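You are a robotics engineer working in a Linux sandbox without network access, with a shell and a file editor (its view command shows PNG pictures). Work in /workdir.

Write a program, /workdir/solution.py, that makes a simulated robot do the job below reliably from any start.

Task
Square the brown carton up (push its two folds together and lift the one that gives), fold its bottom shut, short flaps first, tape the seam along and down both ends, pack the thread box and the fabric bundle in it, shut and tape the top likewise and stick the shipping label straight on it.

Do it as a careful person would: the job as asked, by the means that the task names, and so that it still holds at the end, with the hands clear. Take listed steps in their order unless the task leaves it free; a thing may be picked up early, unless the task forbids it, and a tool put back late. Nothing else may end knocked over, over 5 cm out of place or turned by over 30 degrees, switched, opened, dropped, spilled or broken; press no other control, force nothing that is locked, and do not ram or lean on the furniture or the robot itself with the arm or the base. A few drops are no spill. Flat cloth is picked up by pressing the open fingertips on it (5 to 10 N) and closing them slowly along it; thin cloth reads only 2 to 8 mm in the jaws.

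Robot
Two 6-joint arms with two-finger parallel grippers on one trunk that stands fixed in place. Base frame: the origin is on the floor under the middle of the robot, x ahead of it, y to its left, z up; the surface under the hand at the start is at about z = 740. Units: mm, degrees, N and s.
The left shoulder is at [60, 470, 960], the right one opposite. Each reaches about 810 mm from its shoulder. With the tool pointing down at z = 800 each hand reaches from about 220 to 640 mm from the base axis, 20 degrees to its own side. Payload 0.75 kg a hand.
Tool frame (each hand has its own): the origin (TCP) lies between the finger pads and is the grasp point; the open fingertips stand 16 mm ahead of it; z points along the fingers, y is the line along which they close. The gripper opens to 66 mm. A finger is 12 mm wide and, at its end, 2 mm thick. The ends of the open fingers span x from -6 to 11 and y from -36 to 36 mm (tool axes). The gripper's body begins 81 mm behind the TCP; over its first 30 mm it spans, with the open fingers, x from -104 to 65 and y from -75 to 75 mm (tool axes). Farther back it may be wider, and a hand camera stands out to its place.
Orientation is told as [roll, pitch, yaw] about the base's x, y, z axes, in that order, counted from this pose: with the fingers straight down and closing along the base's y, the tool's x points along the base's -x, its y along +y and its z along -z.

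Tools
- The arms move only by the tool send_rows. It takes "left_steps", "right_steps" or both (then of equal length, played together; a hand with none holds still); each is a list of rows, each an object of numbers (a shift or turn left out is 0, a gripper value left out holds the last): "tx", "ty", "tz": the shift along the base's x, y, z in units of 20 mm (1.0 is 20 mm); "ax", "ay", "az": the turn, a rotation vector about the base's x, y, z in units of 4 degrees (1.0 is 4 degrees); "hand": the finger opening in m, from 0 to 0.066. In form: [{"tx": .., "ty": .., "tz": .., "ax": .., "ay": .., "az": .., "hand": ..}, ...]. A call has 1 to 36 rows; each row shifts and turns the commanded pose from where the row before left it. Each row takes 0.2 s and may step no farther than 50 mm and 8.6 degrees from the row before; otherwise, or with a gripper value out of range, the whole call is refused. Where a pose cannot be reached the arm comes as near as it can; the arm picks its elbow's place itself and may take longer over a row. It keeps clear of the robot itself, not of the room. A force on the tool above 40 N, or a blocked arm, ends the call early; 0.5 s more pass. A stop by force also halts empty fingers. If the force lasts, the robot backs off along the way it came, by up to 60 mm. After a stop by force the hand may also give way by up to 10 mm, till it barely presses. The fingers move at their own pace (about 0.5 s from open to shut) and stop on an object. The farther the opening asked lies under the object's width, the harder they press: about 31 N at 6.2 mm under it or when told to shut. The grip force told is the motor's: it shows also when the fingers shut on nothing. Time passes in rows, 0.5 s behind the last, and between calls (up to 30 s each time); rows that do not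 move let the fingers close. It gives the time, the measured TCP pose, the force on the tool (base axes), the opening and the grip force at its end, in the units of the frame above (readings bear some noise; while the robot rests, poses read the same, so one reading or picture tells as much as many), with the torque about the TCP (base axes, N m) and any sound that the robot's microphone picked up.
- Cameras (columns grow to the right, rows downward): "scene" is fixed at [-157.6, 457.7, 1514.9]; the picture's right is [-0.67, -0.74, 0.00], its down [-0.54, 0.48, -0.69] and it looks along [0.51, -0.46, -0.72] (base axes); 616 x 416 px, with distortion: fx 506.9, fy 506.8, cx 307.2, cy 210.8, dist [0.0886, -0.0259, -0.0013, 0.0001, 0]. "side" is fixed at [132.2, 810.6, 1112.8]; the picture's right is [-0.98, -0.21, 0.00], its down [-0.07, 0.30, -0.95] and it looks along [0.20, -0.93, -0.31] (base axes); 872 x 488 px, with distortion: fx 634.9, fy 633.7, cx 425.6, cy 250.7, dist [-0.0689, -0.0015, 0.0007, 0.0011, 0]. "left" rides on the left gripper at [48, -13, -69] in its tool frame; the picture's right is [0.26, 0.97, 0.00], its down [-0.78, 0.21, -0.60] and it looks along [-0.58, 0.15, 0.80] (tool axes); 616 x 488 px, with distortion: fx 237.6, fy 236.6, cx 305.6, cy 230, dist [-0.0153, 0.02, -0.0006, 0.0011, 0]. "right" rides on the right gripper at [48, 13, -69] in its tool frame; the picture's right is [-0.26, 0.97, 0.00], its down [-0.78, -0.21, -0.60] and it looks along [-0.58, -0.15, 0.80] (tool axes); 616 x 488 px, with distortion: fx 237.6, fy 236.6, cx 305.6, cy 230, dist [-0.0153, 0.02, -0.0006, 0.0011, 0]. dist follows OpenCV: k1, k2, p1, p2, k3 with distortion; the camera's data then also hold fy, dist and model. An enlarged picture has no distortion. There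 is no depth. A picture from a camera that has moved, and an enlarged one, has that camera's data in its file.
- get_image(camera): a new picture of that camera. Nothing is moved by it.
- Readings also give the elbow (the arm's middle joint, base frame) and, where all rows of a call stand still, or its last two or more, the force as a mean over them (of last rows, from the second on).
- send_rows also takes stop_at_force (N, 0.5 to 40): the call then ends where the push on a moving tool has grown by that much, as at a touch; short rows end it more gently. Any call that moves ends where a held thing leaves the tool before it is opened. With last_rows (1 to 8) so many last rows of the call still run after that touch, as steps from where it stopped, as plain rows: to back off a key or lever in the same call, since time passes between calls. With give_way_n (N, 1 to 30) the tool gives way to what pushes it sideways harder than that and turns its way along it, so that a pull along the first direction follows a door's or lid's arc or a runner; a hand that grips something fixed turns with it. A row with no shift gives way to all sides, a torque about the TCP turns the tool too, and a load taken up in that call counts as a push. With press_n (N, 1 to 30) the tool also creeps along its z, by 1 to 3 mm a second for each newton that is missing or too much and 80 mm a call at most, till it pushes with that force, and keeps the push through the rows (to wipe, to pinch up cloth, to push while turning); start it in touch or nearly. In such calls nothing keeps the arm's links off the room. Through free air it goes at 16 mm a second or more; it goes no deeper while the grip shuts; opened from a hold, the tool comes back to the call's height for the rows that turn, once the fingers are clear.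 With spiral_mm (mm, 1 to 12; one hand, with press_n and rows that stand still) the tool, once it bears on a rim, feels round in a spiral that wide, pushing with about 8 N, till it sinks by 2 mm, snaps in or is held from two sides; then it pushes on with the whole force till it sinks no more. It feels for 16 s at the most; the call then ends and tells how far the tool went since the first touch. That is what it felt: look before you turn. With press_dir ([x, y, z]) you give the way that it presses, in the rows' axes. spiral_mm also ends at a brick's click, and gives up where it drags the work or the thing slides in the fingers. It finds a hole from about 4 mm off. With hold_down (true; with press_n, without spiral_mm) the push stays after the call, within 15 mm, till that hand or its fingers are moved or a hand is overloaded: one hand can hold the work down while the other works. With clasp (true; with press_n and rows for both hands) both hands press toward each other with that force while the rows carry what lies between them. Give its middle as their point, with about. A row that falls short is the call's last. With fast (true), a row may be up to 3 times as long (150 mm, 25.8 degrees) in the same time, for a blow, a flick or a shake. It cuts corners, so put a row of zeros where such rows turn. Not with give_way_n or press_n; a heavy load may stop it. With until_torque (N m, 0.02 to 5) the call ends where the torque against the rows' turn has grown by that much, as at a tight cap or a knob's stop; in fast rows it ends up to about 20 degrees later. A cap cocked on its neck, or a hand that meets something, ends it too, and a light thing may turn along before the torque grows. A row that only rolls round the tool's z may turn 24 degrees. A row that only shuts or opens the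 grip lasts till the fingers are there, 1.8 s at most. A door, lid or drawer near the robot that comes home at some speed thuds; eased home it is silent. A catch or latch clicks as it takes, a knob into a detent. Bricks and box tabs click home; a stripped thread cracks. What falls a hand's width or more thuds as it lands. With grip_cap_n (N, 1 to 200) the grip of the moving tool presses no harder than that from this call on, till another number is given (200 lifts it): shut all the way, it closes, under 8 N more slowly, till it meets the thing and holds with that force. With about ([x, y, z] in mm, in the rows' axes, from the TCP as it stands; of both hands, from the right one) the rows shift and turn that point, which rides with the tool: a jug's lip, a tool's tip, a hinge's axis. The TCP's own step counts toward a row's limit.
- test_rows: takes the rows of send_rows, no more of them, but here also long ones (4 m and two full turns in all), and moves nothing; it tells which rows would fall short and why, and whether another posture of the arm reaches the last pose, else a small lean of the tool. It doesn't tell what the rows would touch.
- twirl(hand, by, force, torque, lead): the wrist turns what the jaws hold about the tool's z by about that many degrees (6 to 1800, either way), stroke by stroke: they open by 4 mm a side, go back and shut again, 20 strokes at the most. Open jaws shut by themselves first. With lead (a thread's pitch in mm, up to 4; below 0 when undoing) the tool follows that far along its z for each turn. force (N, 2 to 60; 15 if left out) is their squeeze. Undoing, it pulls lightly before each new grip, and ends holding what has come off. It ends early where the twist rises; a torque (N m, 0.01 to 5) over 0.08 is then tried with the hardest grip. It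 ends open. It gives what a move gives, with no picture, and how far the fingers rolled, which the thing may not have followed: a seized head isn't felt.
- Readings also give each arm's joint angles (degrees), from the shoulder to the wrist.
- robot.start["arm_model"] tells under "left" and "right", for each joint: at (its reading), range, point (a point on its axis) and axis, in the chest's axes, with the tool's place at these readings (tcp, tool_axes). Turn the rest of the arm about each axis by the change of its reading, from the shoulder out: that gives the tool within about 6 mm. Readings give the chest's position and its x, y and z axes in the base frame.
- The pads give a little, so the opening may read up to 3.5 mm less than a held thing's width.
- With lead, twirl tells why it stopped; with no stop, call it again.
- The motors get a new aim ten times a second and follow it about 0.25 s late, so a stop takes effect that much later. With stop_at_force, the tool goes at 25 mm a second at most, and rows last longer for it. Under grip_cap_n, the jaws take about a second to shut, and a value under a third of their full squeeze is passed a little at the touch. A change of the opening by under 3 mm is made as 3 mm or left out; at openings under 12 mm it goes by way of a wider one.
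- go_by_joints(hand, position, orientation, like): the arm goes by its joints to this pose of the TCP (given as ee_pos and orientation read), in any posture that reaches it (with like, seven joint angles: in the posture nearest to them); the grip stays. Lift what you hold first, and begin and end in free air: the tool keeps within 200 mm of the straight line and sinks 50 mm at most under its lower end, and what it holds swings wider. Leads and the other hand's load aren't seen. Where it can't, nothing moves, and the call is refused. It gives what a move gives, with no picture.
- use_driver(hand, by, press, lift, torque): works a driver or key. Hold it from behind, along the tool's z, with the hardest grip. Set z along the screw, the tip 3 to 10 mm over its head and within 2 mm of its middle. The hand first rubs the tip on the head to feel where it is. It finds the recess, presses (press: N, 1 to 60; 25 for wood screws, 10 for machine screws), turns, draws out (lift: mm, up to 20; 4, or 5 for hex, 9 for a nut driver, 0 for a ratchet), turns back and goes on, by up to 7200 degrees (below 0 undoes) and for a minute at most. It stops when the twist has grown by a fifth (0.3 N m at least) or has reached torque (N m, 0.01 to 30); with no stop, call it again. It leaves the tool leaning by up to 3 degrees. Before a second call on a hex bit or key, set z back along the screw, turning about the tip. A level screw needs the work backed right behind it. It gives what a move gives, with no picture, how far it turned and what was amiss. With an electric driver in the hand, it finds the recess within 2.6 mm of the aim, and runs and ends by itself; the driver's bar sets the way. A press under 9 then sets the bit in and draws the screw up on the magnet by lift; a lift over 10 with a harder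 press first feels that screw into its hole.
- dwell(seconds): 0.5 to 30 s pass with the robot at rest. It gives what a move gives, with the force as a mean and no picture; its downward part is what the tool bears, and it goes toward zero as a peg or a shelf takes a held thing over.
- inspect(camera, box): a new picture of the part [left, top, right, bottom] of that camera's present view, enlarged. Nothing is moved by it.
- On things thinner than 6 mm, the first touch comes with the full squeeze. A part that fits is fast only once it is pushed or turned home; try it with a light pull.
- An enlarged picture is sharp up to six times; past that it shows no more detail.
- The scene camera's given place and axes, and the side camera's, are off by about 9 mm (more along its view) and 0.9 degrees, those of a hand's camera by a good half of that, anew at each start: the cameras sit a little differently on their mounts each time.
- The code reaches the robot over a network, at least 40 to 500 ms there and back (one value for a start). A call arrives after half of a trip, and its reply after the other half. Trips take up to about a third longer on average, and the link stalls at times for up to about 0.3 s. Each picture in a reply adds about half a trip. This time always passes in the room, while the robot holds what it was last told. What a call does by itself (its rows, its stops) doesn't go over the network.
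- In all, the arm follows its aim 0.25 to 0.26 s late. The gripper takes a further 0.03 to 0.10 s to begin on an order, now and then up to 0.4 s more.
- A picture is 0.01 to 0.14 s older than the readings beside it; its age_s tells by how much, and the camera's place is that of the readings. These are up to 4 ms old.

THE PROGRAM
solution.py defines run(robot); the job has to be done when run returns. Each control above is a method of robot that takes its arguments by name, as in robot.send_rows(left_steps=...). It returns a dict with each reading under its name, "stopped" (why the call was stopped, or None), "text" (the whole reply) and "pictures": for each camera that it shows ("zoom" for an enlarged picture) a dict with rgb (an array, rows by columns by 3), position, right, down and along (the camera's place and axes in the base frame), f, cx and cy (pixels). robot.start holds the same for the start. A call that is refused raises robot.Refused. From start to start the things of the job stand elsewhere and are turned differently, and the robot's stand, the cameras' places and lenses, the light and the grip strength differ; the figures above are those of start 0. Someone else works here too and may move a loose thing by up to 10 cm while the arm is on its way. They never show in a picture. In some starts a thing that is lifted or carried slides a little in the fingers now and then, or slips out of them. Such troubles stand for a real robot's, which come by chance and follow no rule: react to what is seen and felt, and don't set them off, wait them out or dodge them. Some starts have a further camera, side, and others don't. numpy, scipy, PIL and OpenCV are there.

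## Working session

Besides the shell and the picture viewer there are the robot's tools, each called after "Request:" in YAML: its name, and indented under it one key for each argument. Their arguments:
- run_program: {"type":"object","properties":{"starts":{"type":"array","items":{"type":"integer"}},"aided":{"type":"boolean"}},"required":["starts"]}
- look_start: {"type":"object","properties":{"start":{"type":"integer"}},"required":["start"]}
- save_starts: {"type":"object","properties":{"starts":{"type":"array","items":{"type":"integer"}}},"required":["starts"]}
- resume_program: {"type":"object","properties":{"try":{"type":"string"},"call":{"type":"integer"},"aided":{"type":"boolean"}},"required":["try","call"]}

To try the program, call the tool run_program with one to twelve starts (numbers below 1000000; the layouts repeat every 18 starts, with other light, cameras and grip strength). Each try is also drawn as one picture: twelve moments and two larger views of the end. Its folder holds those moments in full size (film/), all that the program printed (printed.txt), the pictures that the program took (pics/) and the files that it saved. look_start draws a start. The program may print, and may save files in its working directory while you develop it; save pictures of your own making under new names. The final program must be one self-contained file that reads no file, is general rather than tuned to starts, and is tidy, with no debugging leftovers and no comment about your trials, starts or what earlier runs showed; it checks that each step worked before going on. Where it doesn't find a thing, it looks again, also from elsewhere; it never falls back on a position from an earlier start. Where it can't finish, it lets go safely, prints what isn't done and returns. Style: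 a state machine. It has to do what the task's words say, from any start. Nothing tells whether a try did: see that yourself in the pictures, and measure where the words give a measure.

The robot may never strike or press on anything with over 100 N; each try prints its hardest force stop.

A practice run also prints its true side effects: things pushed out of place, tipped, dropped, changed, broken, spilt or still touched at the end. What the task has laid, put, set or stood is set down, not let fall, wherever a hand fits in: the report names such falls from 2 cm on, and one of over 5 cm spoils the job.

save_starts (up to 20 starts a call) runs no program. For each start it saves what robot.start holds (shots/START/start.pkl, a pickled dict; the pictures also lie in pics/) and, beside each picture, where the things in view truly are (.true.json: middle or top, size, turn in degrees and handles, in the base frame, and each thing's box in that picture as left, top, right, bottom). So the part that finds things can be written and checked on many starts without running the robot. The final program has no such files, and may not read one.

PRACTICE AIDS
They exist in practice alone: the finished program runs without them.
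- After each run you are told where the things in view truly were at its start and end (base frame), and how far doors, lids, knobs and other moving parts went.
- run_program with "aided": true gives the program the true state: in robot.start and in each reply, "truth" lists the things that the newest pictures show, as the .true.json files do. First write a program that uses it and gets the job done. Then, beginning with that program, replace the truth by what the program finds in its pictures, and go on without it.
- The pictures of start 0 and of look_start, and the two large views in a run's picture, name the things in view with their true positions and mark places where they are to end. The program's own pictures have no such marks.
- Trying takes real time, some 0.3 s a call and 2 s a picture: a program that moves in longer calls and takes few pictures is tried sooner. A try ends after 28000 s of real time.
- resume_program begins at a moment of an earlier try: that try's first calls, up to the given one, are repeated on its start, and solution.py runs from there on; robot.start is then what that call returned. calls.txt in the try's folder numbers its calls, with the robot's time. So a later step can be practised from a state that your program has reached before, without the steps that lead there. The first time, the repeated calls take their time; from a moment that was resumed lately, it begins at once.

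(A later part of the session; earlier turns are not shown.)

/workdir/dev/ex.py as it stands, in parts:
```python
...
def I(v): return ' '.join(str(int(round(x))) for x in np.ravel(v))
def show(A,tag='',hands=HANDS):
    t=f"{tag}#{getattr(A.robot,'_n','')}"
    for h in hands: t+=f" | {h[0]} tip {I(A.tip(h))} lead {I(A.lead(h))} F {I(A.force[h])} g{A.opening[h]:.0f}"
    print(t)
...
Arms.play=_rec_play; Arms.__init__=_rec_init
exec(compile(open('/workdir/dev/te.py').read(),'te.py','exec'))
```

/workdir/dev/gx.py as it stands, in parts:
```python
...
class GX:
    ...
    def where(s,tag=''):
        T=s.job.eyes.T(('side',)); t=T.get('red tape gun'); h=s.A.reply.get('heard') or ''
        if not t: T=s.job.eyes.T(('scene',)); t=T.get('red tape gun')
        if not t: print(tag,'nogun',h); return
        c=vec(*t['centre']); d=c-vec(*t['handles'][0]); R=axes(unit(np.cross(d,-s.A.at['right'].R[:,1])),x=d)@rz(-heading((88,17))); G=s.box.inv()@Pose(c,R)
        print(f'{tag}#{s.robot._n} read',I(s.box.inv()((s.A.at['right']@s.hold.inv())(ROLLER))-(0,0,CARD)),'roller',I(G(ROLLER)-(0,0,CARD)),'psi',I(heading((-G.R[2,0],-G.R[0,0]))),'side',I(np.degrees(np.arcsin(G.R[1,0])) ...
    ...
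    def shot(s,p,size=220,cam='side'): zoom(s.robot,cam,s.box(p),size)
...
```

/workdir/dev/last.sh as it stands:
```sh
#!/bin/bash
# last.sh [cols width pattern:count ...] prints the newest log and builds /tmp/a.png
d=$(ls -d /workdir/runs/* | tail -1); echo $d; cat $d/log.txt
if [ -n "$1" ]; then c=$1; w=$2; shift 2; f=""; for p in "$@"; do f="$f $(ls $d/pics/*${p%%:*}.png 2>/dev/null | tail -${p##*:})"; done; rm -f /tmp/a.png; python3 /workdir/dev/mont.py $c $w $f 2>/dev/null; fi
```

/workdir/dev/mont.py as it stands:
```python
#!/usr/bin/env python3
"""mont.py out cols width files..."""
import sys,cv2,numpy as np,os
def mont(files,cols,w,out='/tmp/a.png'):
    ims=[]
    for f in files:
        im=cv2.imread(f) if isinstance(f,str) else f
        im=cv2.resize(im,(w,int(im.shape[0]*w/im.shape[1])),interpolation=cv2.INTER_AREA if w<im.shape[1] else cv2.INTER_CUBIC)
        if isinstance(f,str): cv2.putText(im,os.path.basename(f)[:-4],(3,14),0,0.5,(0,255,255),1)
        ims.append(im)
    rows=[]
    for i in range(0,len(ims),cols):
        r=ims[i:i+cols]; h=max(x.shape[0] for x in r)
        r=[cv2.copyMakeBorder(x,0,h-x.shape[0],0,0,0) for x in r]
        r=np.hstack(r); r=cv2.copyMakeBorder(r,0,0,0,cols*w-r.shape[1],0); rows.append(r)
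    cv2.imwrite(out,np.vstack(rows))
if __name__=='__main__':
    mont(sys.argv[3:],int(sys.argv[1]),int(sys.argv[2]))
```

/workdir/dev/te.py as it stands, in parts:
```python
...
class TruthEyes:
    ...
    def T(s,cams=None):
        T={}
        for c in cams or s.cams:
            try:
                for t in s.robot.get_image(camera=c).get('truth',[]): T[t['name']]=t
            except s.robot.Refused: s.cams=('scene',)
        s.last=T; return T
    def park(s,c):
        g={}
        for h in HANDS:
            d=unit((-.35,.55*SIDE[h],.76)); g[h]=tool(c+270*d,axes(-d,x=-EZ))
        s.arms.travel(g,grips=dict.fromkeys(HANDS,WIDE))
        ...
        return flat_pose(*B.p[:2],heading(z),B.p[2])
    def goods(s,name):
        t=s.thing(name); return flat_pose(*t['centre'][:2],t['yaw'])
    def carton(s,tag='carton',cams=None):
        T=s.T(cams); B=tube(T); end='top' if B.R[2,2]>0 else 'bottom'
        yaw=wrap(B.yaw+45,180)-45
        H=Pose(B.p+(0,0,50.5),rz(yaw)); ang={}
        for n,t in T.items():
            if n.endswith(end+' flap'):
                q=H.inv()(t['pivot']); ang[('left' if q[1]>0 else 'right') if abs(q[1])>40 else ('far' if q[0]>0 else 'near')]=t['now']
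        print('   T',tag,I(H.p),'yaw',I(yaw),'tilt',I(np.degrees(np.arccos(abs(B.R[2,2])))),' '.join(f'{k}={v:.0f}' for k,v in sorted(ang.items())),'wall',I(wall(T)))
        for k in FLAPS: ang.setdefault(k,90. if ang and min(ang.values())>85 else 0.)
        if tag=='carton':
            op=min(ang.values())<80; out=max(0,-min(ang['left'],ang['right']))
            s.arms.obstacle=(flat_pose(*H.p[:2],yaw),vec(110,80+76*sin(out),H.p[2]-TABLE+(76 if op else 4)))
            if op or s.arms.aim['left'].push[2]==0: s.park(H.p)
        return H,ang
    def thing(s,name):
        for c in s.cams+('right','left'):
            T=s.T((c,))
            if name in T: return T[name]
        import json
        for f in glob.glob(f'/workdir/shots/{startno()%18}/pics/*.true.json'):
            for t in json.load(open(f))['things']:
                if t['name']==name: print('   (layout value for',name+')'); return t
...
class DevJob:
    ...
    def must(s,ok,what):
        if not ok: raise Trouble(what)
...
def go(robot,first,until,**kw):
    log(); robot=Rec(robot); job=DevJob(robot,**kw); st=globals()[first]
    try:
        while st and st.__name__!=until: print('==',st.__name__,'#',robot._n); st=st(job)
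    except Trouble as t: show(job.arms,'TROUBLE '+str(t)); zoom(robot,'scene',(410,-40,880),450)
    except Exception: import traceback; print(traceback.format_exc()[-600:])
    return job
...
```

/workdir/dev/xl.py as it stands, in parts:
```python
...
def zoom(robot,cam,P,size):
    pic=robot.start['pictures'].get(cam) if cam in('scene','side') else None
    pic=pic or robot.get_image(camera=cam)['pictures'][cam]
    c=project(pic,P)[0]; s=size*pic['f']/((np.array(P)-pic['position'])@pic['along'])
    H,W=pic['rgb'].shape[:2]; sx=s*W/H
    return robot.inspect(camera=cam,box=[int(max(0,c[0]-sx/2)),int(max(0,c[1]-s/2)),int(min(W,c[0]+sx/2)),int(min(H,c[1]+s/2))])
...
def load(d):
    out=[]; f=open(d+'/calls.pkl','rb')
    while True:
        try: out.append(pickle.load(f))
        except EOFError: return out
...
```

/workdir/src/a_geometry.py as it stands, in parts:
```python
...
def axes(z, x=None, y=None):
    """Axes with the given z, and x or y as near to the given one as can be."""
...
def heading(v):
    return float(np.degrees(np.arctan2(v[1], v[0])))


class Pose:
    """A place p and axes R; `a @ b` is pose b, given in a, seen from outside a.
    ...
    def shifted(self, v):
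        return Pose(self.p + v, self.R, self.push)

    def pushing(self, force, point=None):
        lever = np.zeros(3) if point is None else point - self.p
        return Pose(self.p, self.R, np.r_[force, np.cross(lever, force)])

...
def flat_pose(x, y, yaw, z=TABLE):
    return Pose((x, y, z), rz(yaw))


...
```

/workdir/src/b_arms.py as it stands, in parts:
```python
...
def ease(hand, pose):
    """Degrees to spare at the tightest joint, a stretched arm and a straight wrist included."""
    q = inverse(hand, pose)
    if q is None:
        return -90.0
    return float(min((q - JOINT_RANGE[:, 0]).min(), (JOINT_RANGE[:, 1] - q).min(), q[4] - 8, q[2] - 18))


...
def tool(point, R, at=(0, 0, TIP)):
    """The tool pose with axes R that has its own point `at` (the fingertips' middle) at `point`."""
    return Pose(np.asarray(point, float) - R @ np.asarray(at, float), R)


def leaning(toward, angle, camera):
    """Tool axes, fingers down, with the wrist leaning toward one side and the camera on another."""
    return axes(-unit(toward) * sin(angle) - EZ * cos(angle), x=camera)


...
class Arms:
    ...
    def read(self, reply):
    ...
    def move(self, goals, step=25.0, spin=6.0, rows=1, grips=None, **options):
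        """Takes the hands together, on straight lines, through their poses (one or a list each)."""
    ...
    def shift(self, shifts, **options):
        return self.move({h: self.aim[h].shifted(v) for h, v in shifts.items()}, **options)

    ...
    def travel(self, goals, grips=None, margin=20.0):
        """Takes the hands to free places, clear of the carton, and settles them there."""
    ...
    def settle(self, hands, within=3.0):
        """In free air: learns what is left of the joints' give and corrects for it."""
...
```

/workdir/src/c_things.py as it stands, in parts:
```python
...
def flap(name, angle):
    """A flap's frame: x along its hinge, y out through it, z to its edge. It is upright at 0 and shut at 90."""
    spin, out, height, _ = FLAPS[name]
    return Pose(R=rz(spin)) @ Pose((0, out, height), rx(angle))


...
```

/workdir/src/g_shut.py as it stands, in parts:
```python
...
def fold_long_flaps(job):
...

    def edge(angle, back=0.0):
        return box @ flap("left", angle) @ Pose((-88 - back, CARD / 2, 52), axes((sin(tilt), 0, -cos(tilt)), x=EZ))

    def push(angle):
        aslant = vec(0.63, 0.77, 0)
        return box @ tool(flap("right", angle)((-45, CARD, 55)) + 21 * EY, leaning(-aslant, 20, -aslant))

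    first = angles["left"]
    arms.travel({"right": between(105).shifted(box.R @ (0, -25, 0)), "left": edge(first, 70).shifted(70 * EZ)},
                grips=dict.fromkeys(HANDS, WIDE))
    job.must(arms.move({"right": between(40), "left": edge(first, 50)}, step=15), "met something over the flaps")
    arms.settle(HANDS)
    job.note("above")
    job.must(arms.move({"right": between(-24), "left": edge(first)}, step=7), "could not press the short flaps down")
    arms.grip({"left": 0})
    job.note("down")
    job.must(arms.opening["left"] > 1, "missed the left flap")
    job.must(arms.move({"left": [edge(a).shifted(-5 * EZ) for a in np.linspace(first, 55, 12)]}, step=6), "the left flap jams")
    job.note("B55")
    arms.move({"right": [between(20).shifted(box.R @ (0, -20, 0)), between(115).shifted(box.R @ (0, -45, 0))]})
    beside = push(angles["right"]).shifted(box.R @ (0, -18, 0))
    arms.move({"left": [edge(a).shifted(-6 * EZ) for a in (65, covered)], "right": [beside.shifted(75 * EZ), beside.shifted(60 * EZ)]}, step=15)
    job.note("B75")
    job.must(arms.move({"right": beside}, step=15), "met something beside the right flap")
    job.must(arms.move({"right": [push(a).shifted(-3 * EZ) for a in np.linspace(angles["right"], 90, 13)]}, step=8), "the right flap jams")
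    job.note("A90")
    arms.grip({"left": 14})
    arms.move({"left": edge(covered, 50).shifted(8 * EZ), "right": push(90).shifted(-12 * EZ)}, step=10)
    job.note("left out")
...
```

View /tmp/a.png

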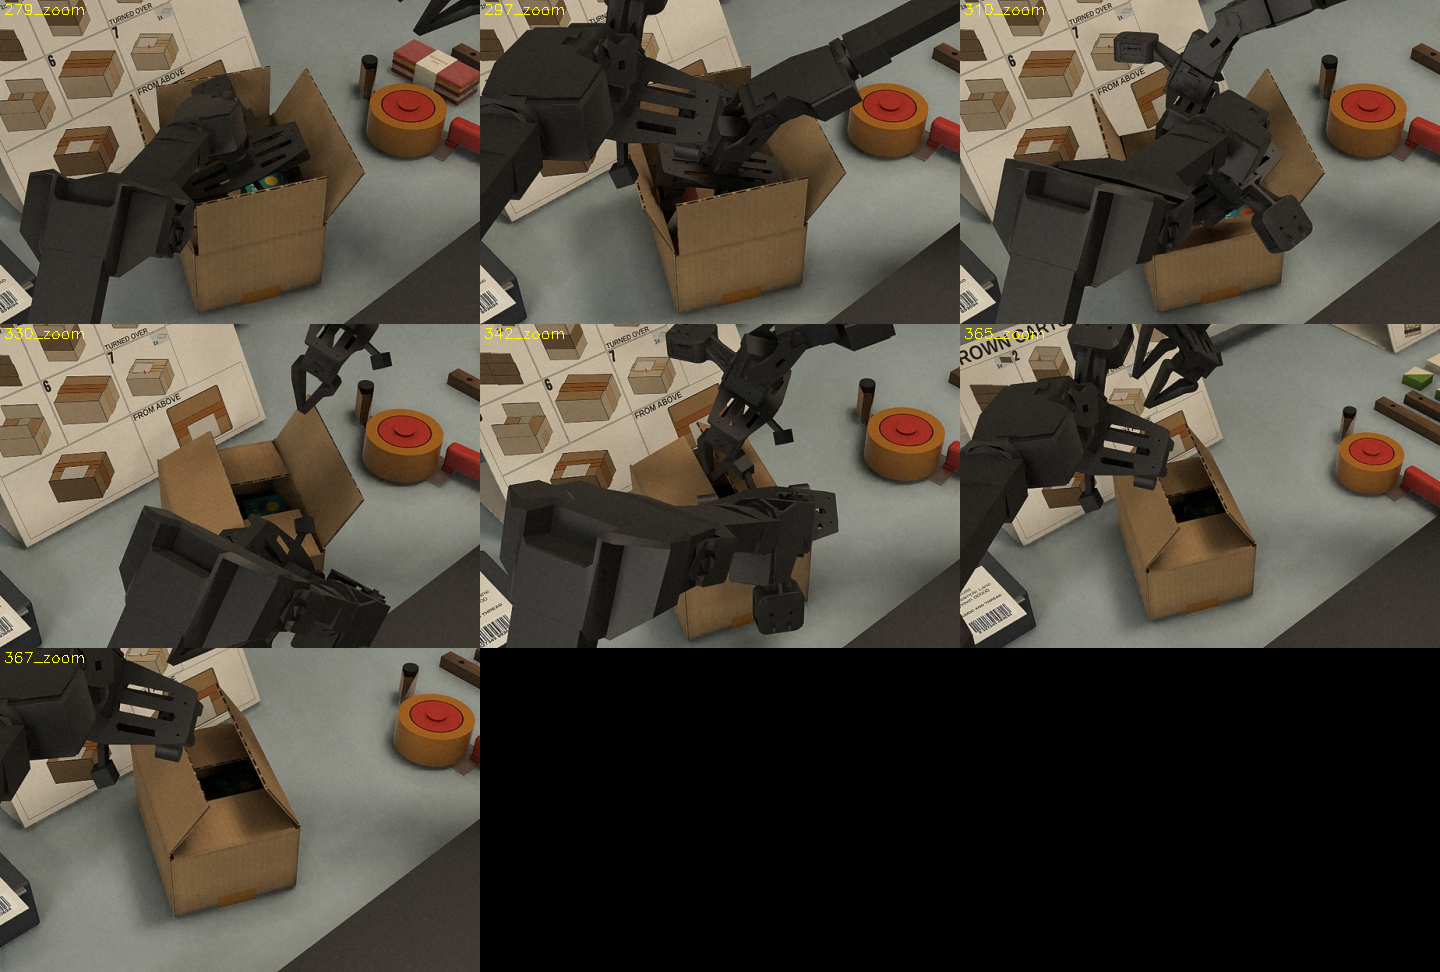

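```bash
cd /workdir
python3 - <<'E'
p='/workdir/src/g_shut.py'; s=open(p).read()
a=s.index('    def push(angle):'); b=s.index('    first = angles["left"]')
s=s[:a]+'''    def push(angle):
        return box @ tool(flap("right", angle)((-45, CARD, 52)), leaning(-EY, 22, -EY))

    def astride(angle):
        spot = flap("left", angle)((-55, CARD, 60 - angle / 8))
        return box @ tool(spot, leaning(-EX, 50, EX), (-4, -WIDE / 2, TIP))

'''+s[b:]
a=s.index('    beside = push(angles["right"])')
s=s[:a]+'''    beside = push(angles["right"]).shifted(box.R @ (0, -25, 0))
    arms.move({"left": [edge(a).shifted(-6 * EZ) for a in (60, covered)], "right": [beside.shifted(75 * EZ), beside.shifted(60 * EZ)]},
              step=15, grips={"right": 0})
    job.note("B75")
    job.must(arms.move({"right": beside}, step=15), "met something beside the right flap")
    way = [push(a).shifted(-2 * EZ) for a in np.linspace(angles["right"], 85, 12)] + [push(90).pushing(-8 * EZ)]
    job.must(arms.move({"right": way}, step=10), "the right flap jams")
    job.note("A90")
    arms.grip({"left": 20})
    arms.move({"left": edge(covered, 55).shifted(10 * EZ)}, step=10)
    job.note("left out")
    arms.move({"left": [astride(15).shifted(box.R @ (-80, 0, 30)), astride(15).shifted(25 * EZ)]}, step=15, grips={"left": WIDE})
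    arms.settle(["left"])
    way = [astride(a) for a in range(15, 91, 15)] + [astride(90).pushing(-17 * EZ)]
    job.must(arms.move({"left": way}, step=8), "the left flap jams")
    arms.move({"right": push(90).shifted(box.R @ (0, -40, 70))})
    job.note("held")
    return take_gun
'''
open(p,'w').write(s)
p='/workdir/dev/te.py'; s=open(p).read()
s=s.replace("if op or s.arms.aim['left'].push[2]==0: s.park(H.p)","if not 15<s.arms.opening['right']<30: s.park(H.p)").replace("    def goods(s,name):","    def label(s):\n        t=s.thing('shipping label'); return flat_pose(*t['centre'][:2],t['yaw']+90,t['centre'][2])\n    def goods(s,name):")
open(p,'w').write(s)
E
cat > src/j_label.py <<'E'
# ---------------------------------------------------------------- the label

LABEL = vec(114, 76)  # its frame has its origin in its middle and x from the end that stands out of the feeder


def label_hold(slant, camera):
    """The left tool in the label's frame: the fingers over and under its free end."""
    ahead = rz(slant) @ (cos(25), 0, -sin(25))
    return tool((19 - LABEL[0] / 2, 0, 0), axes(ahead, x=camera * rz(slant) @ EY))


def label_place(box):
    return box @ Pose((0, 30, CARD))


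def take_label(job):
    """Pinches the end of the label that stands out and draws it off the feeder."""
    arms = job.arms
    box, _ = job.eyes.carton()
    label = job.eyes.label()

    def merit(hold):
        poses = [label @ hold, (label @ hold).shifted(label.R @ (-110, 0, 30)), label_place(box) @ hold]
        return min(25, *(ease("left", p) for p in poses)) - abs(heading(hold.R[:, 2])) / 3

    hold = max((label_hold(s, c) for s in range(-30, 31, 10) for c in (1, -1)), key=merit)
    print("hold", I(heading(hold.R[:, 2])), I(hold.R[1, 0]), merit(hold))
    grip = label @ hold
    arms.travel({"left": grip.shifted(label.R @ (-50, 0, 8))}, grips={"left": 36})
    job.note("before")
    job.must(arms.move({"left": grip}, step=6), "met something at the label")
    arms.grip({"left": 0})
    job.note("pinched")
    arms.shift({"left": label.R @ (-50, 0, 6)}, step=6)
    job.note("half")
    arms.shift({"left": label.R @ (-50, 0, 25)}, step=8)
    job.note("drawn")
    arms.shift({"left": 70 * EZ})
    job.note("up")
    job.label_hold = hold
    return None
E
cat > solution.py <<'E'
exec(open('/workdir/dev/ex.py').read())
def run(robot):
    j=go(robot,'fold_long_flaps','take_label',look=('A90','left out','held','far top','wall'),shots=('A90','held'),end='top')
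    if j.arms.aim['right'].p[1]>-250: return
    zoom(j.robot,'scene',(400,-40,800),330); zoom(j.robot,'side',(640,-120,800),200)
    def note(tag):
        show(j.arms,tag,['left']); zoom(j.robot,'side',j.arms.tip('left')+(30,0,0),200)
        if tag=='up': print({k:v for k,v in j.eyes.T().get('shipping label',{}).items()}); j.robot.get_image(camera='left')
    j.note=note; print('#',j.robot._n); take_label(j)
E
```

```text
(no output)
```

Request:
resume_program:
  try: "058_start0"
  call: 268
  aided: true

```text
start 0: the program ran to its end; ended at 553 s after 62 calls; force stops 0; side effects: mo carton back top is still touched; mo gun is still touched; picture: runs/059_start0/film.png
truly, at the start (base frame, mm): brown carton middle [345.0, 10.0, 742.0], turned -90.0 degrees; thread box middle [261.0, 295.0, 762.0], turned -78.0 degrees; brown carton inside top [300.0, 10.0, 818.0], turned -90.0 degrees; fabric bundle middle [465.0, -490.0, 759.0], turned 2.0 degrees; shipping label middle [485.0, 275.0, 815.0], turned -90.0 degrees; label feeder middle [511.0, 275.0, 777.0], turned -90.0 degrees; brown carton back wall middle [345.0, -140.0, 751.0], turned to 178.0 degrees (shut 90.0, open 0.0); brown carton back bottom flap middle [256.0, -140.0, 751.0], turned to 0.0 degrees (shut 90.0, open 0.0); brown carton back top flap middle [434.0, -140.0, 751.0], turned to 0.0 degrees (shut 90.0, open 0.0); brown carton left top flap middle [430.0, 40.0, 748.0], turned to 0.0 degrees (shut 90.0, open 0.0); brown carton front bottom flap middle [256.0, 10.0, 742.0], turned to 0.0 degrees (shut 90.0, open 0.0); brown carton left wall middle [345.0, 40.0, 748.0], turned to 2.0 degrees (shut 90.0, open 0.0); brown carton front top flap middle [434.0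, 10.0, 742.0], turned to 0.0 degrees (shut 90.0, open 0.0); brown carton left bottom flap middle [260.0, 40.0, 748.0], turned to 0.0 degrees (shut 90.0, open 0.0); red tape gun middle [374.0, -366.0, 769.0], turned 10.0 degrees; leaflet middle [704.0, -65.0, 873.0], turned -90.0 degrees
truly, at the end (base frame, mm): brown carton middle [389.0, -101.0, 792.0], turned 158.0 degrees; brown carton inside top [418.0, -30.0, 748.0], turned 158.0 degrees; shipping label middle [485.0, 275.0, 815.0], turned -90.0 degrees; brown carton back top flap middle [427.0, 8.0, 843.0], turned to 90.3 degrees (shut 90.0, open 0.0); brown carton back wall middle [442.0, 43.0, 792.0], turned to 92.1 degrees (shut 90.0, open 0.0); red tape gun middle [286.0, 9.0, 934.0], turned -99.0 degrees; brown carton right top flap middle [352.0, -2.0, 839.0], turned to 90.0 degrees (shut 90.0, open 0.0); brown carton left top flap middle [478.0, -56.0, 839.0], turned to 90.0 degrees (shut 90.0, open 0.0); brown carton front top flap middle [403.0, -66.0, 843.0], turned to 90.2 degrees (shut 90.0, open 0.0); brown carton back bottom flap middle [427.0, 8.0, 742.0], turned to 90.1 degrees (shut 90.0, open 0.0); brown carton right wall middle [316.0, 12.0, 792.0], turned to 87.9 degrees (shut 90.0, open 0.0); brown carton left wall middle [514.0, -69.0, 792.0], turned to 87.9 degrees (shut 90.0, open 0.0); brown carton right bottom flap middle [352.0, -2.0, 745.0], turned to 89.7 degrees (shut 90.0, open 0.0); brown carton left bottom flap middle [478.0, -56.0, 745.0], turned to 89.7 degrees (shut 90.0, open 0.0); brown carton front bottom flap middle [403.0, -66.0, 742.0], turned to 90.0 degrees (shut 90.0, open 0.0); label feeder middle [511.0, 275.0, 777.0], turned -90.0 degrees
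truly, parts that move: brown carton back wall turns from 90 (shut) to 0 (open) degrees: 178 at the start, 92.1 to 178 on the way, 92.1 at the end; brown carton back bottom flap turns from 90 (shut) to 0 (open) degrees: 0 at the start, 0 to 90.1 on the way, 90.1 at the end; brown carton back top flap turns from 90 (shut) to 0 (open) degrees: 0 at the start, -20.9 to 90.3 on the way, 90.3 at the end; brown carton left top flap turns from 90 (shut) to 0 (open) degrees: 0 at the start, 0 to 120.2 on the way, 90 at the end; brown carton front bottom flap turns from 90 (shut) to 0 (open) degrees: 0 at the start, 0 to 90.1 on the way, 90 at the end; brown carton left wall turns from 90 (shut) to 0 (open) degrees: 2 at the start, 2 to 87.9 on the way, 87.9 at the end; brown carton front top flap turns from 90 (shut) to 0 (open) degrees: 0 at the start, -32.4 to 90.3 on the way, 90.2 at the end; brown carton left bottom flap turns from 90 (shut) to 0 (open) degrees: 0 at the start, 0 to 89.8 on the way, 89.7 at the end
```

```bash
cd /workdir; dev/last.sh 3 480 zoom:9 | grep -v "^     gun"
```

```text
/workdir/runs/059_start0
aim restored 0.3
== fold_long_flaps # 0
   T carton 412 -37 842 yaw -27 tilt 0 far=69 left=-21 near=68 right=-32 wall 87
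above#8 | l tip 344 100 884 lead -1 2 -1 F -2 4 6 g66 | r tip 418 -25 882 lead 0 0 0 F -10 -12 0 g66
down#10 | l tip 388 78 884 lead 0 1 -1 F -4 6 5 g2 | r tip 420 -23 823 lead -2 -2 -4 F 2 2 7 g66
B55#11 | l tip 365 33 867 lead -1 -1 -3 F -2 9 8 g2 | r tip 419 -24 822 lead -1 -1 -3 F 1 1 5 g66
B75#13 | l tip 362 26 863 lead 1 2 -4 F 0 9 7 g2 | r tip 393 -174 945 lead 0 0 0 F 2 3 6 g0
A90#15 | l tip 365 30 861 lead -3 -1 -3 F 0 10 6 g3 | r tip 442 -78 848 lead -1 0 -2 F -8 -10 13 g0
   T  416 -29 842 yaw -22 tilt 0 far=90 left=64 near=90 right=90 wall 88
left out#20 | l tip 313 54 872 lead 0 0 2 F 2 -11 -8 g20 | r tip 443 -77 848 lead -1 -1 -2 F -5 -7 13 g0
   T  416 -28 842 yaw -22 tilt 0 far=90 left=35 near=90 right=90 wall 88
held#24 | l tip 361 -23 845 lead 1 3 4 F -3 3 16 g66 | r tip 423 -113 914 lead 0 0 2 F 11 9 -2 g0
   T  416 -29 842 yaw -22 tilt 0 far=90 left=90 near=90 right=90 wall 88
== take_gun # 27
gripped#33 | l tip 361 -23 845 lead 1 4 4 F 1 -2 16 g66 | r tip 329 -392 745 lead 0 1 2 F -1 -1 7 g22
up#35 | l tip 360 -23 845 lead 2 4 4 F 0 -1 16 g66 | r tip 329 -390 976 lead 0 -1 1 F 0 0 -11 g22
== tape_seam # 35
   T carton 416 -29 842 yaw -22 tilt 0 far=90 left=90 near=90 right=90 wall 88
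ready#40 | l tip 360 -23 845 lead 2 4 4 F 0 0 17 g66 | r tip 549 -59 1000 lead 1 1 -1 F -16 -11 -8 g22
  !! 41 ['heardrip']
on far#41 | l tip 363 -21 845 lead -1 2 4 F -1 3 16 g66 | r tip 523 -43 995 lead 9 -8 4 F 24 11 -3 g23
  !! 42 ['heardrip']
far top#42 | l tip 364 -21 845 lead -2 2 4 F 0 2 17 g66 | r tip 511 -39 1019 lead 10 -7 7 F 20 9 -4 g23
   T  416 -29 842 yaw -22 tilt 0 far=90 left=90 near=90 right=90 wall 88
       roller in H 120 -6 -12
  !! 45 ['heardrip']
mid#46 | l tip 361 -23 845 lead 1 3 4 F 0 2 17 g66 | r tip 415 -4 1043 lead 3 0 1 F 12 11 8 g22
side#51 | l tip 437 22 850 lead -1 1 -4 F -2 3 25 g66 | r tip 414 -5 1043 lead 5 0 1 F 6 6 4 g22
  !! 52 ['heardsnap']
edge#54 | l tip 431 18 849 lead 5 5 -3 F 2 -2 26 g66 | r tip 207 79 973 lead -16 8 -1 F -3 -11 -3 g23
wall#55 | l tip 431 18 849 lead 6 5 -3 F 4 -2 27 g66 | r tip 208 79 935 lead -17 8 -1 F -5 3 2 g23
   T  416 -29 842 yaw -22 tilt 0 far=90 left=90 near=90 right=90 wall 88
       roller in H -130 -64 -49
cut#60 | l tip 430 18 849 lead 6 5 -3 F -1 0 27 g66 | r tip 284 53 971 lead 5 -5 -13 F 0 14 3 g22
TROUBLE the tape is not cut#60 | l tip 430 18 849 lead 6 5 -3 F -1 0 27 g66 | r tip 284 53 971 lead 5 -5 -13 F 0 14 3 g22
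```

View /tmp/a.png

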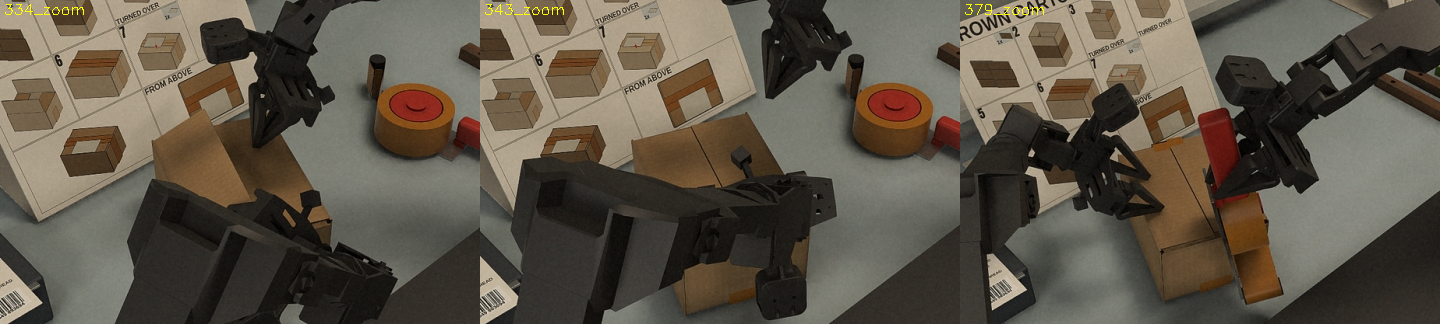

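```bash
cd /workdir; grep "gun  roller" runs/059_start0/log.txt runs/055_start0/log.txt | cut -d: -f2- | cut -c1-140; python3 - <<'E'
exec(open('/workdir/dev/ex.py').read())
for r,box in(('059',flat_pose(416,-29,-22,842)),('055',flat_pose(420,-35,-25,916.5))):
  C=xl.load(f'/workdir/runs/{r}_start0')
  for i,(n,kw,o) in enumerate(C):
    if n=='send_rows' and 'right_steps' in kw and 15<o['right_grip_width']<30 and (38<i<56 if r=='059' else 3<i<20):
        at=Pose(o['right_ee_pos'],Rotation.from_euler('xyz',o['right_orientation'],degrees=True).as_matrix()@DOWN)
        G=box.inv()@at@HANGING.inv(); print(r,i,'roller',I(G(ROLLER)-(0,0,CARD)),'psi',I(heading((-G.R[2,0],-G.R[0,0]))),'delta',np.round(np.degrees(np.arcsin(G.R[1,0])),1),'axis',I(100*G.R[:,2]),o['right_grasp_force'],o.get('heard'))
E
```

```text
     gun  roller 525 -80 834 x 28 -15 -95 z -37 -93 4 tilt 87 tcp in gun -55 -18 -15 alpha 46 twist -6
     gun  roller 271 -39 797 x 53 -57 -63 z -62 -77 17 tilt 88 tcp in gun -54 -19 -15 alpha 31 twist 8
     gun  roller 532 -78 911 x 27 -10 -96 z -42 -91 -2 tilt 91 tcp in gun -57 -17 -11 alpha 49 twist -3
     gun  roller 308 14 898 x 66 -35 -67 z -46 -89 1 tilt 91 tcp in gun -58 -21 -11 alpha 48 twist 7
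     gun  roller 308 15 885 x 66 -35 -67 z -46 -89 1 tilt 91 tcp in gun -58 -20 -11 alpha 47 twist 7
     gun  roller 308 15 871 x 66 -35 -67 z -46 -89 0 tilt 91 tcp in gun -58 -20 -11 alpha 47 twist 8
     gun  roller 307 15 856 x 65 -35 -67 z -47 -88 1 tilt 91 tcp in gun -58 -21 -10 alpha 47 twist 8
     gun  roller 305 19 860 x 49 -26 -83 z -45 -89 1 tilt 91 tcp in gun -58 -21 -11 alpha 47 twist 8
     gun  roller 521 -397 769 x 99 14 0 z 0 0 100 tilt 0 tcp in gun -52 -18 -3 alpha 5 twist 1
059 39 roller 138 -152 -10 psi -11 delta -0.2 axis 0 -100 0 30.9 None
059 40 roller 138 -1 -32 psi -11 delta 0.0 axis 0 -100 0 30.4 None
059 41 roller 101 3 -36 psi -9 delta -0.2 axis 0 -100 0 31.4 rip
059 42 roller 100 2 -13 psi -13 delta -0.1 axis 1 -100 0 30.8 rip
059 45 roller 98 -1 12 psi -15 delta -0.1 axis 0 -100 0 30.4 rip
059 46 roller 4 -2 12 psi -14 delta -0.2 axis 0 -100 0 30.7 None
059 52 roller -101 -2 1 psi -38 delta -0.2 axis 0 -100 0 31.0 snap
059 53 roller -124 -4 -13 psi -51 delta -0.5 axis -1 -100 0 30.3 None
059 54 roller -101 -9 -2 psi -56 delta -2.2 axis -5 -100 0 30.8 None
059 55 roller -99 -8 -38 psi -57 delta -2.1 axis -4 -100 1 30.5 None
055 4 roller 137 -151 -10 psi -15 delta -0.3 axis -1 -100 0 29.8 None
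055 5 roller 141 0 -17 psi -15 delta -0.0 axis -1 -100 0 30.5 None
055 6 roller 116 2 -20 psi -14 delta -0.1 axis 0 -100 0 31.1 rip
055 7 roller 109 2 -7 psi -14 delta -0.0 axis 0 -100 0 30.8 rip
055 10 roller 100 0 14 psi -15 delta -0.2 axis -1 -100 0 30.8 rip
055 11 roller 4 0 14 psi -14 delta -0.1 axis 0 -100 0 30.6 rip, rip
055 17 roller -98 1 5 psi -39 delta -0.4 axis 0 -100 1 31.4 rip, rip, rip
055 18 roller -125 1 -10 psi -51 delta -0.6 axis -1 -100 0 30.2 rip
055 19 roller -109 -5 -5 psi -55 delta -2.1 axis -4 -100 0 31.4 rip
```

```bash
cd /workdir; cat > solution.py <<'E'
exec(open('/workdir/dev/gx.py').read())
def run(robot):
    g=GX(robot); A=g.A; g.where('ready')
    hold=A.aim['left']; A.move({'left':hold.pushing(hold.push[:3]+g.box.R@(4,0,0))})
    g.go((120.5,-33,-11,0,-8),step=5); g.go((120.5,-6,-15,0,-9),step=4)
    g.go((120.5,-2,-15),step=5); g.go((119.5,10,-15),(100,15,-15),step=5); g.go((98,12,-15,0,0,-9),step=5); g.shot((90,0,30),200)
    for x in(75,50,25,0): g.go((x,12,-15,0,-2,-9),step=10)
    g.shot((40,0,30),200); g.shot((40,0,30),260,'scene'); A.robot.get_image(camera='left')
E
```

```text
(no output)
```

Request:
resume_program:
  try: "059_start0"
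  call: 308
  aided: true

```text
start 0: the program ran to its end; ended at 526 s after 29 calls; force stops 0; side effects: mo carton back top is still touched; mo carton front top is still touched; mo gun is still touched; picture: runs/060_start0/film.png
truly, at the start (base frame, mm): brown carton middle [345.0, 10.0, 742.0], turned -90.0 degrees; thread box middle [261.0, 295.0, 762.0], turned -78.0 degrees; brown carton inside top [300.0, 10.0, 818.0], turned -90.0 degrees; fabric bundle middle [465.0, -490.0, 759.0], turned 2.0 degrees; shipping label middle [485.0, 275.0, 815.0], turned -90.0 degrees; label feeder middle [511.0, 275.0, 777.0], turned -90.0 degrees; brown carton back wall middle [345.0, -140.0, 751.0], turned to 178.0 degrees (shut 90.0, open 0.0); brown carton back bottom flap middle [256.0, -140.0, 751.0], turned to 0.0 degrees (shut 90.0, open 0.0); brown carton back top flap middle [434.0, -140.0, 751.0], turned to 0.0 degrees (shut 90.0, open 0.0); brown carton left top flap middle [430.0, 40.0, 748.0], turned to 0.0 degrees (shut 90.0, open 0.0); brown carton front bottom flap middle [256.0, 10.0, 742.0], turned to 0.0 degrees (shut 90.0, open 0.0); brown carton left wall middle [345.0, 40.0, 748.0], turned to 2.0 degrees (shut 90.0, open 0.0); brown carton front top flap middle [434.0, 10.0, 742.0], turned to 0.0 degrees (shut 90.0, open 0.0); brown carton left bottom flap middle [260.0, 40.0, 748.0], turned to 0.0 degrees (shut 90.0, open 0.0); red tape gun middle [374.0, -366.0, 769.0], turned 10.0 degrees; leaflet middle [704.0, -65.0, 873.0], turned -90.0 degrees
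truly, at the end (base frame, mm): brown carton middle [389.0, -101.0, 792.0], turned 158.0 degrees; shipping label middle [485.0, 275.0, 815.0], turned -90.0 degrees; brown carton right top flap middle [352.0, -2.0, 839.0], turned to 90.0 degrees (shut 90.0, open 0.0); brown carton front top flap middle [403.0, -66.0, 843.0], turned to 90.3 degrees (shut 90.0, open 0.0); brown carton back top flap middle [427.0, 8.0, 843.0], turned to 90.3 degrees (shut 90.0, open 0.0); brown carton right wall middle [316.0, 12.0, 792.0], turned to 87.9 degrees (shut 90.0, open 0.0); red tape gun middle [423.0, -38.0, 1006.0], turned -32.0 degrees; brown carton back wall middle [442.0, 43.0, 792.0], turned to 92.1 degrees (shut 90.0, open 0.0); brown carton left top flap middle [478.0, -56.0, 839.0], turned to 90.0 degrees (shut 90.0, open 0.0); brown carton front bottom flap middle [403.0, -66.0, 742.0], turned to 90.0 degrees (shut 90.0, open 0.0); brown carton back bottom flap middle [427.0, 8.0, 742.0], turned to 90.0 degrees (shut 90.0, open 0.0); brown carton left bottom flap middle [478.0, -56.0, 745.0], turned to 89.7 degrees (shut 90.0, open 0.0); brown carton left wall middle [514.0, -69.0, 792.0], turned to 87.9 degrees (shut 90.0, open 0.0); label feeder middle [511.0, 275.0, 777.0], turned -90.0 degrees; leaflet middle [704.0, -65.0, 873.0], turned -90.0 degrees
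truly, parts that move: brown carton back wall turns from 90 (shut) to 0 (open) degrees: 178 at the start, 92.1 to 178 on the way, 92.1 at the end; brown carton back bottom flap turns from 90 (shut) to 0 (open) degrees: 0 at the start, 0 to 90 on the way, 90 at the end; brown carton back top flap turns from 90 (shut) to 0 (open) degrees: 0 at the start, -20.9 to 90.3 on the way, 90.3 at the end; brown carton left top flap turns from 90 (shut) to 0 (open) degrees: 0 at the start, 0 to 109 on the way, 90 at the end; brown carton front bottom flap turns from 90 (shut) to 0 (open) degrees: 0 at the start, 0 to 90 on the way, 90 at the end; brown carton left wall turns from 90 (shut) to 0 (open) degrees: 2 at the start, 2 to 87.9 on the way, 87.9 at the end; brown carton front top flap turns from 90 (shut) to 0 (open) degrees: 0 at the start, -32.4 to 90.3 on the way, 90.3 at the end; brown carton left bottom flap turns from 90 (shut) to 0 (open) degrees: 0 at the start, 0 to 89.7 on the way, 89.7 at the end
```

```bash
cd /workdir; dev/last.sh 2 560 zoom:3 left:1
```

```text
/workdir/runs/060_start0
aim restored 0.3
   T carton 416 -29 842 yaw -22 tilt 0 far=90 left=90 near=90 right=90 wall 88
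ready#3 read 138 -1 -33 roller 136 -9 -32 psi -11 side -2 F -11 -17 -9 
  !! 5 ['heardrip']
(120.5, -33, -11, 0, -8)#6 read 102 3 -37 roller 118 -4 -36 psi -14 side -2 F 17 20 -2 rip
  !! 7 ['heardrip']
(120.5, -6, -15, 0, -9)#8 read 101 2 -14 roller 120 -5 -12 psi -18 side -2 F 18 19 0 rip
(120.5, -2, -15)#10 read 115 0 -6 roller 120 -9 -7 psi -16 side -2 F -1 -1 -12 
(100, 15, -15)#12 read 100 1 12 roller 101 -8 11 psi -15 side -2 F 11 20 1 
  !! 13 ['heardrip']
(98, 12, -15, 0, 0, -9)#14 read 99 -1 11 roller 101 -10 10 psi -16 side -2 F 6 11 3 rip
(75, 12, -15, 0, -2, -9)#18 read 69 -2 11 roller 71 -11 10 psi -15 side -2 F 9 14 8 
  !! 19 ['heardsnap, rip']
(50, 12, -15, 0, -2, -9)#20 read 43 0 11 roller 46 -11 10 psi -15 side -2 F 7 14 8 snap, rip
(25, 12, -15, 0, -2, -9)#22 read 18 -1 11 roller 20 -12 10 psi -15 side -2 F 6 14 8 
(0, 12, -15, 0, -2, -9)#24 read -6 -1 11 roller -2 -11 10 psi -15 side -2 F 5 13 9 
```

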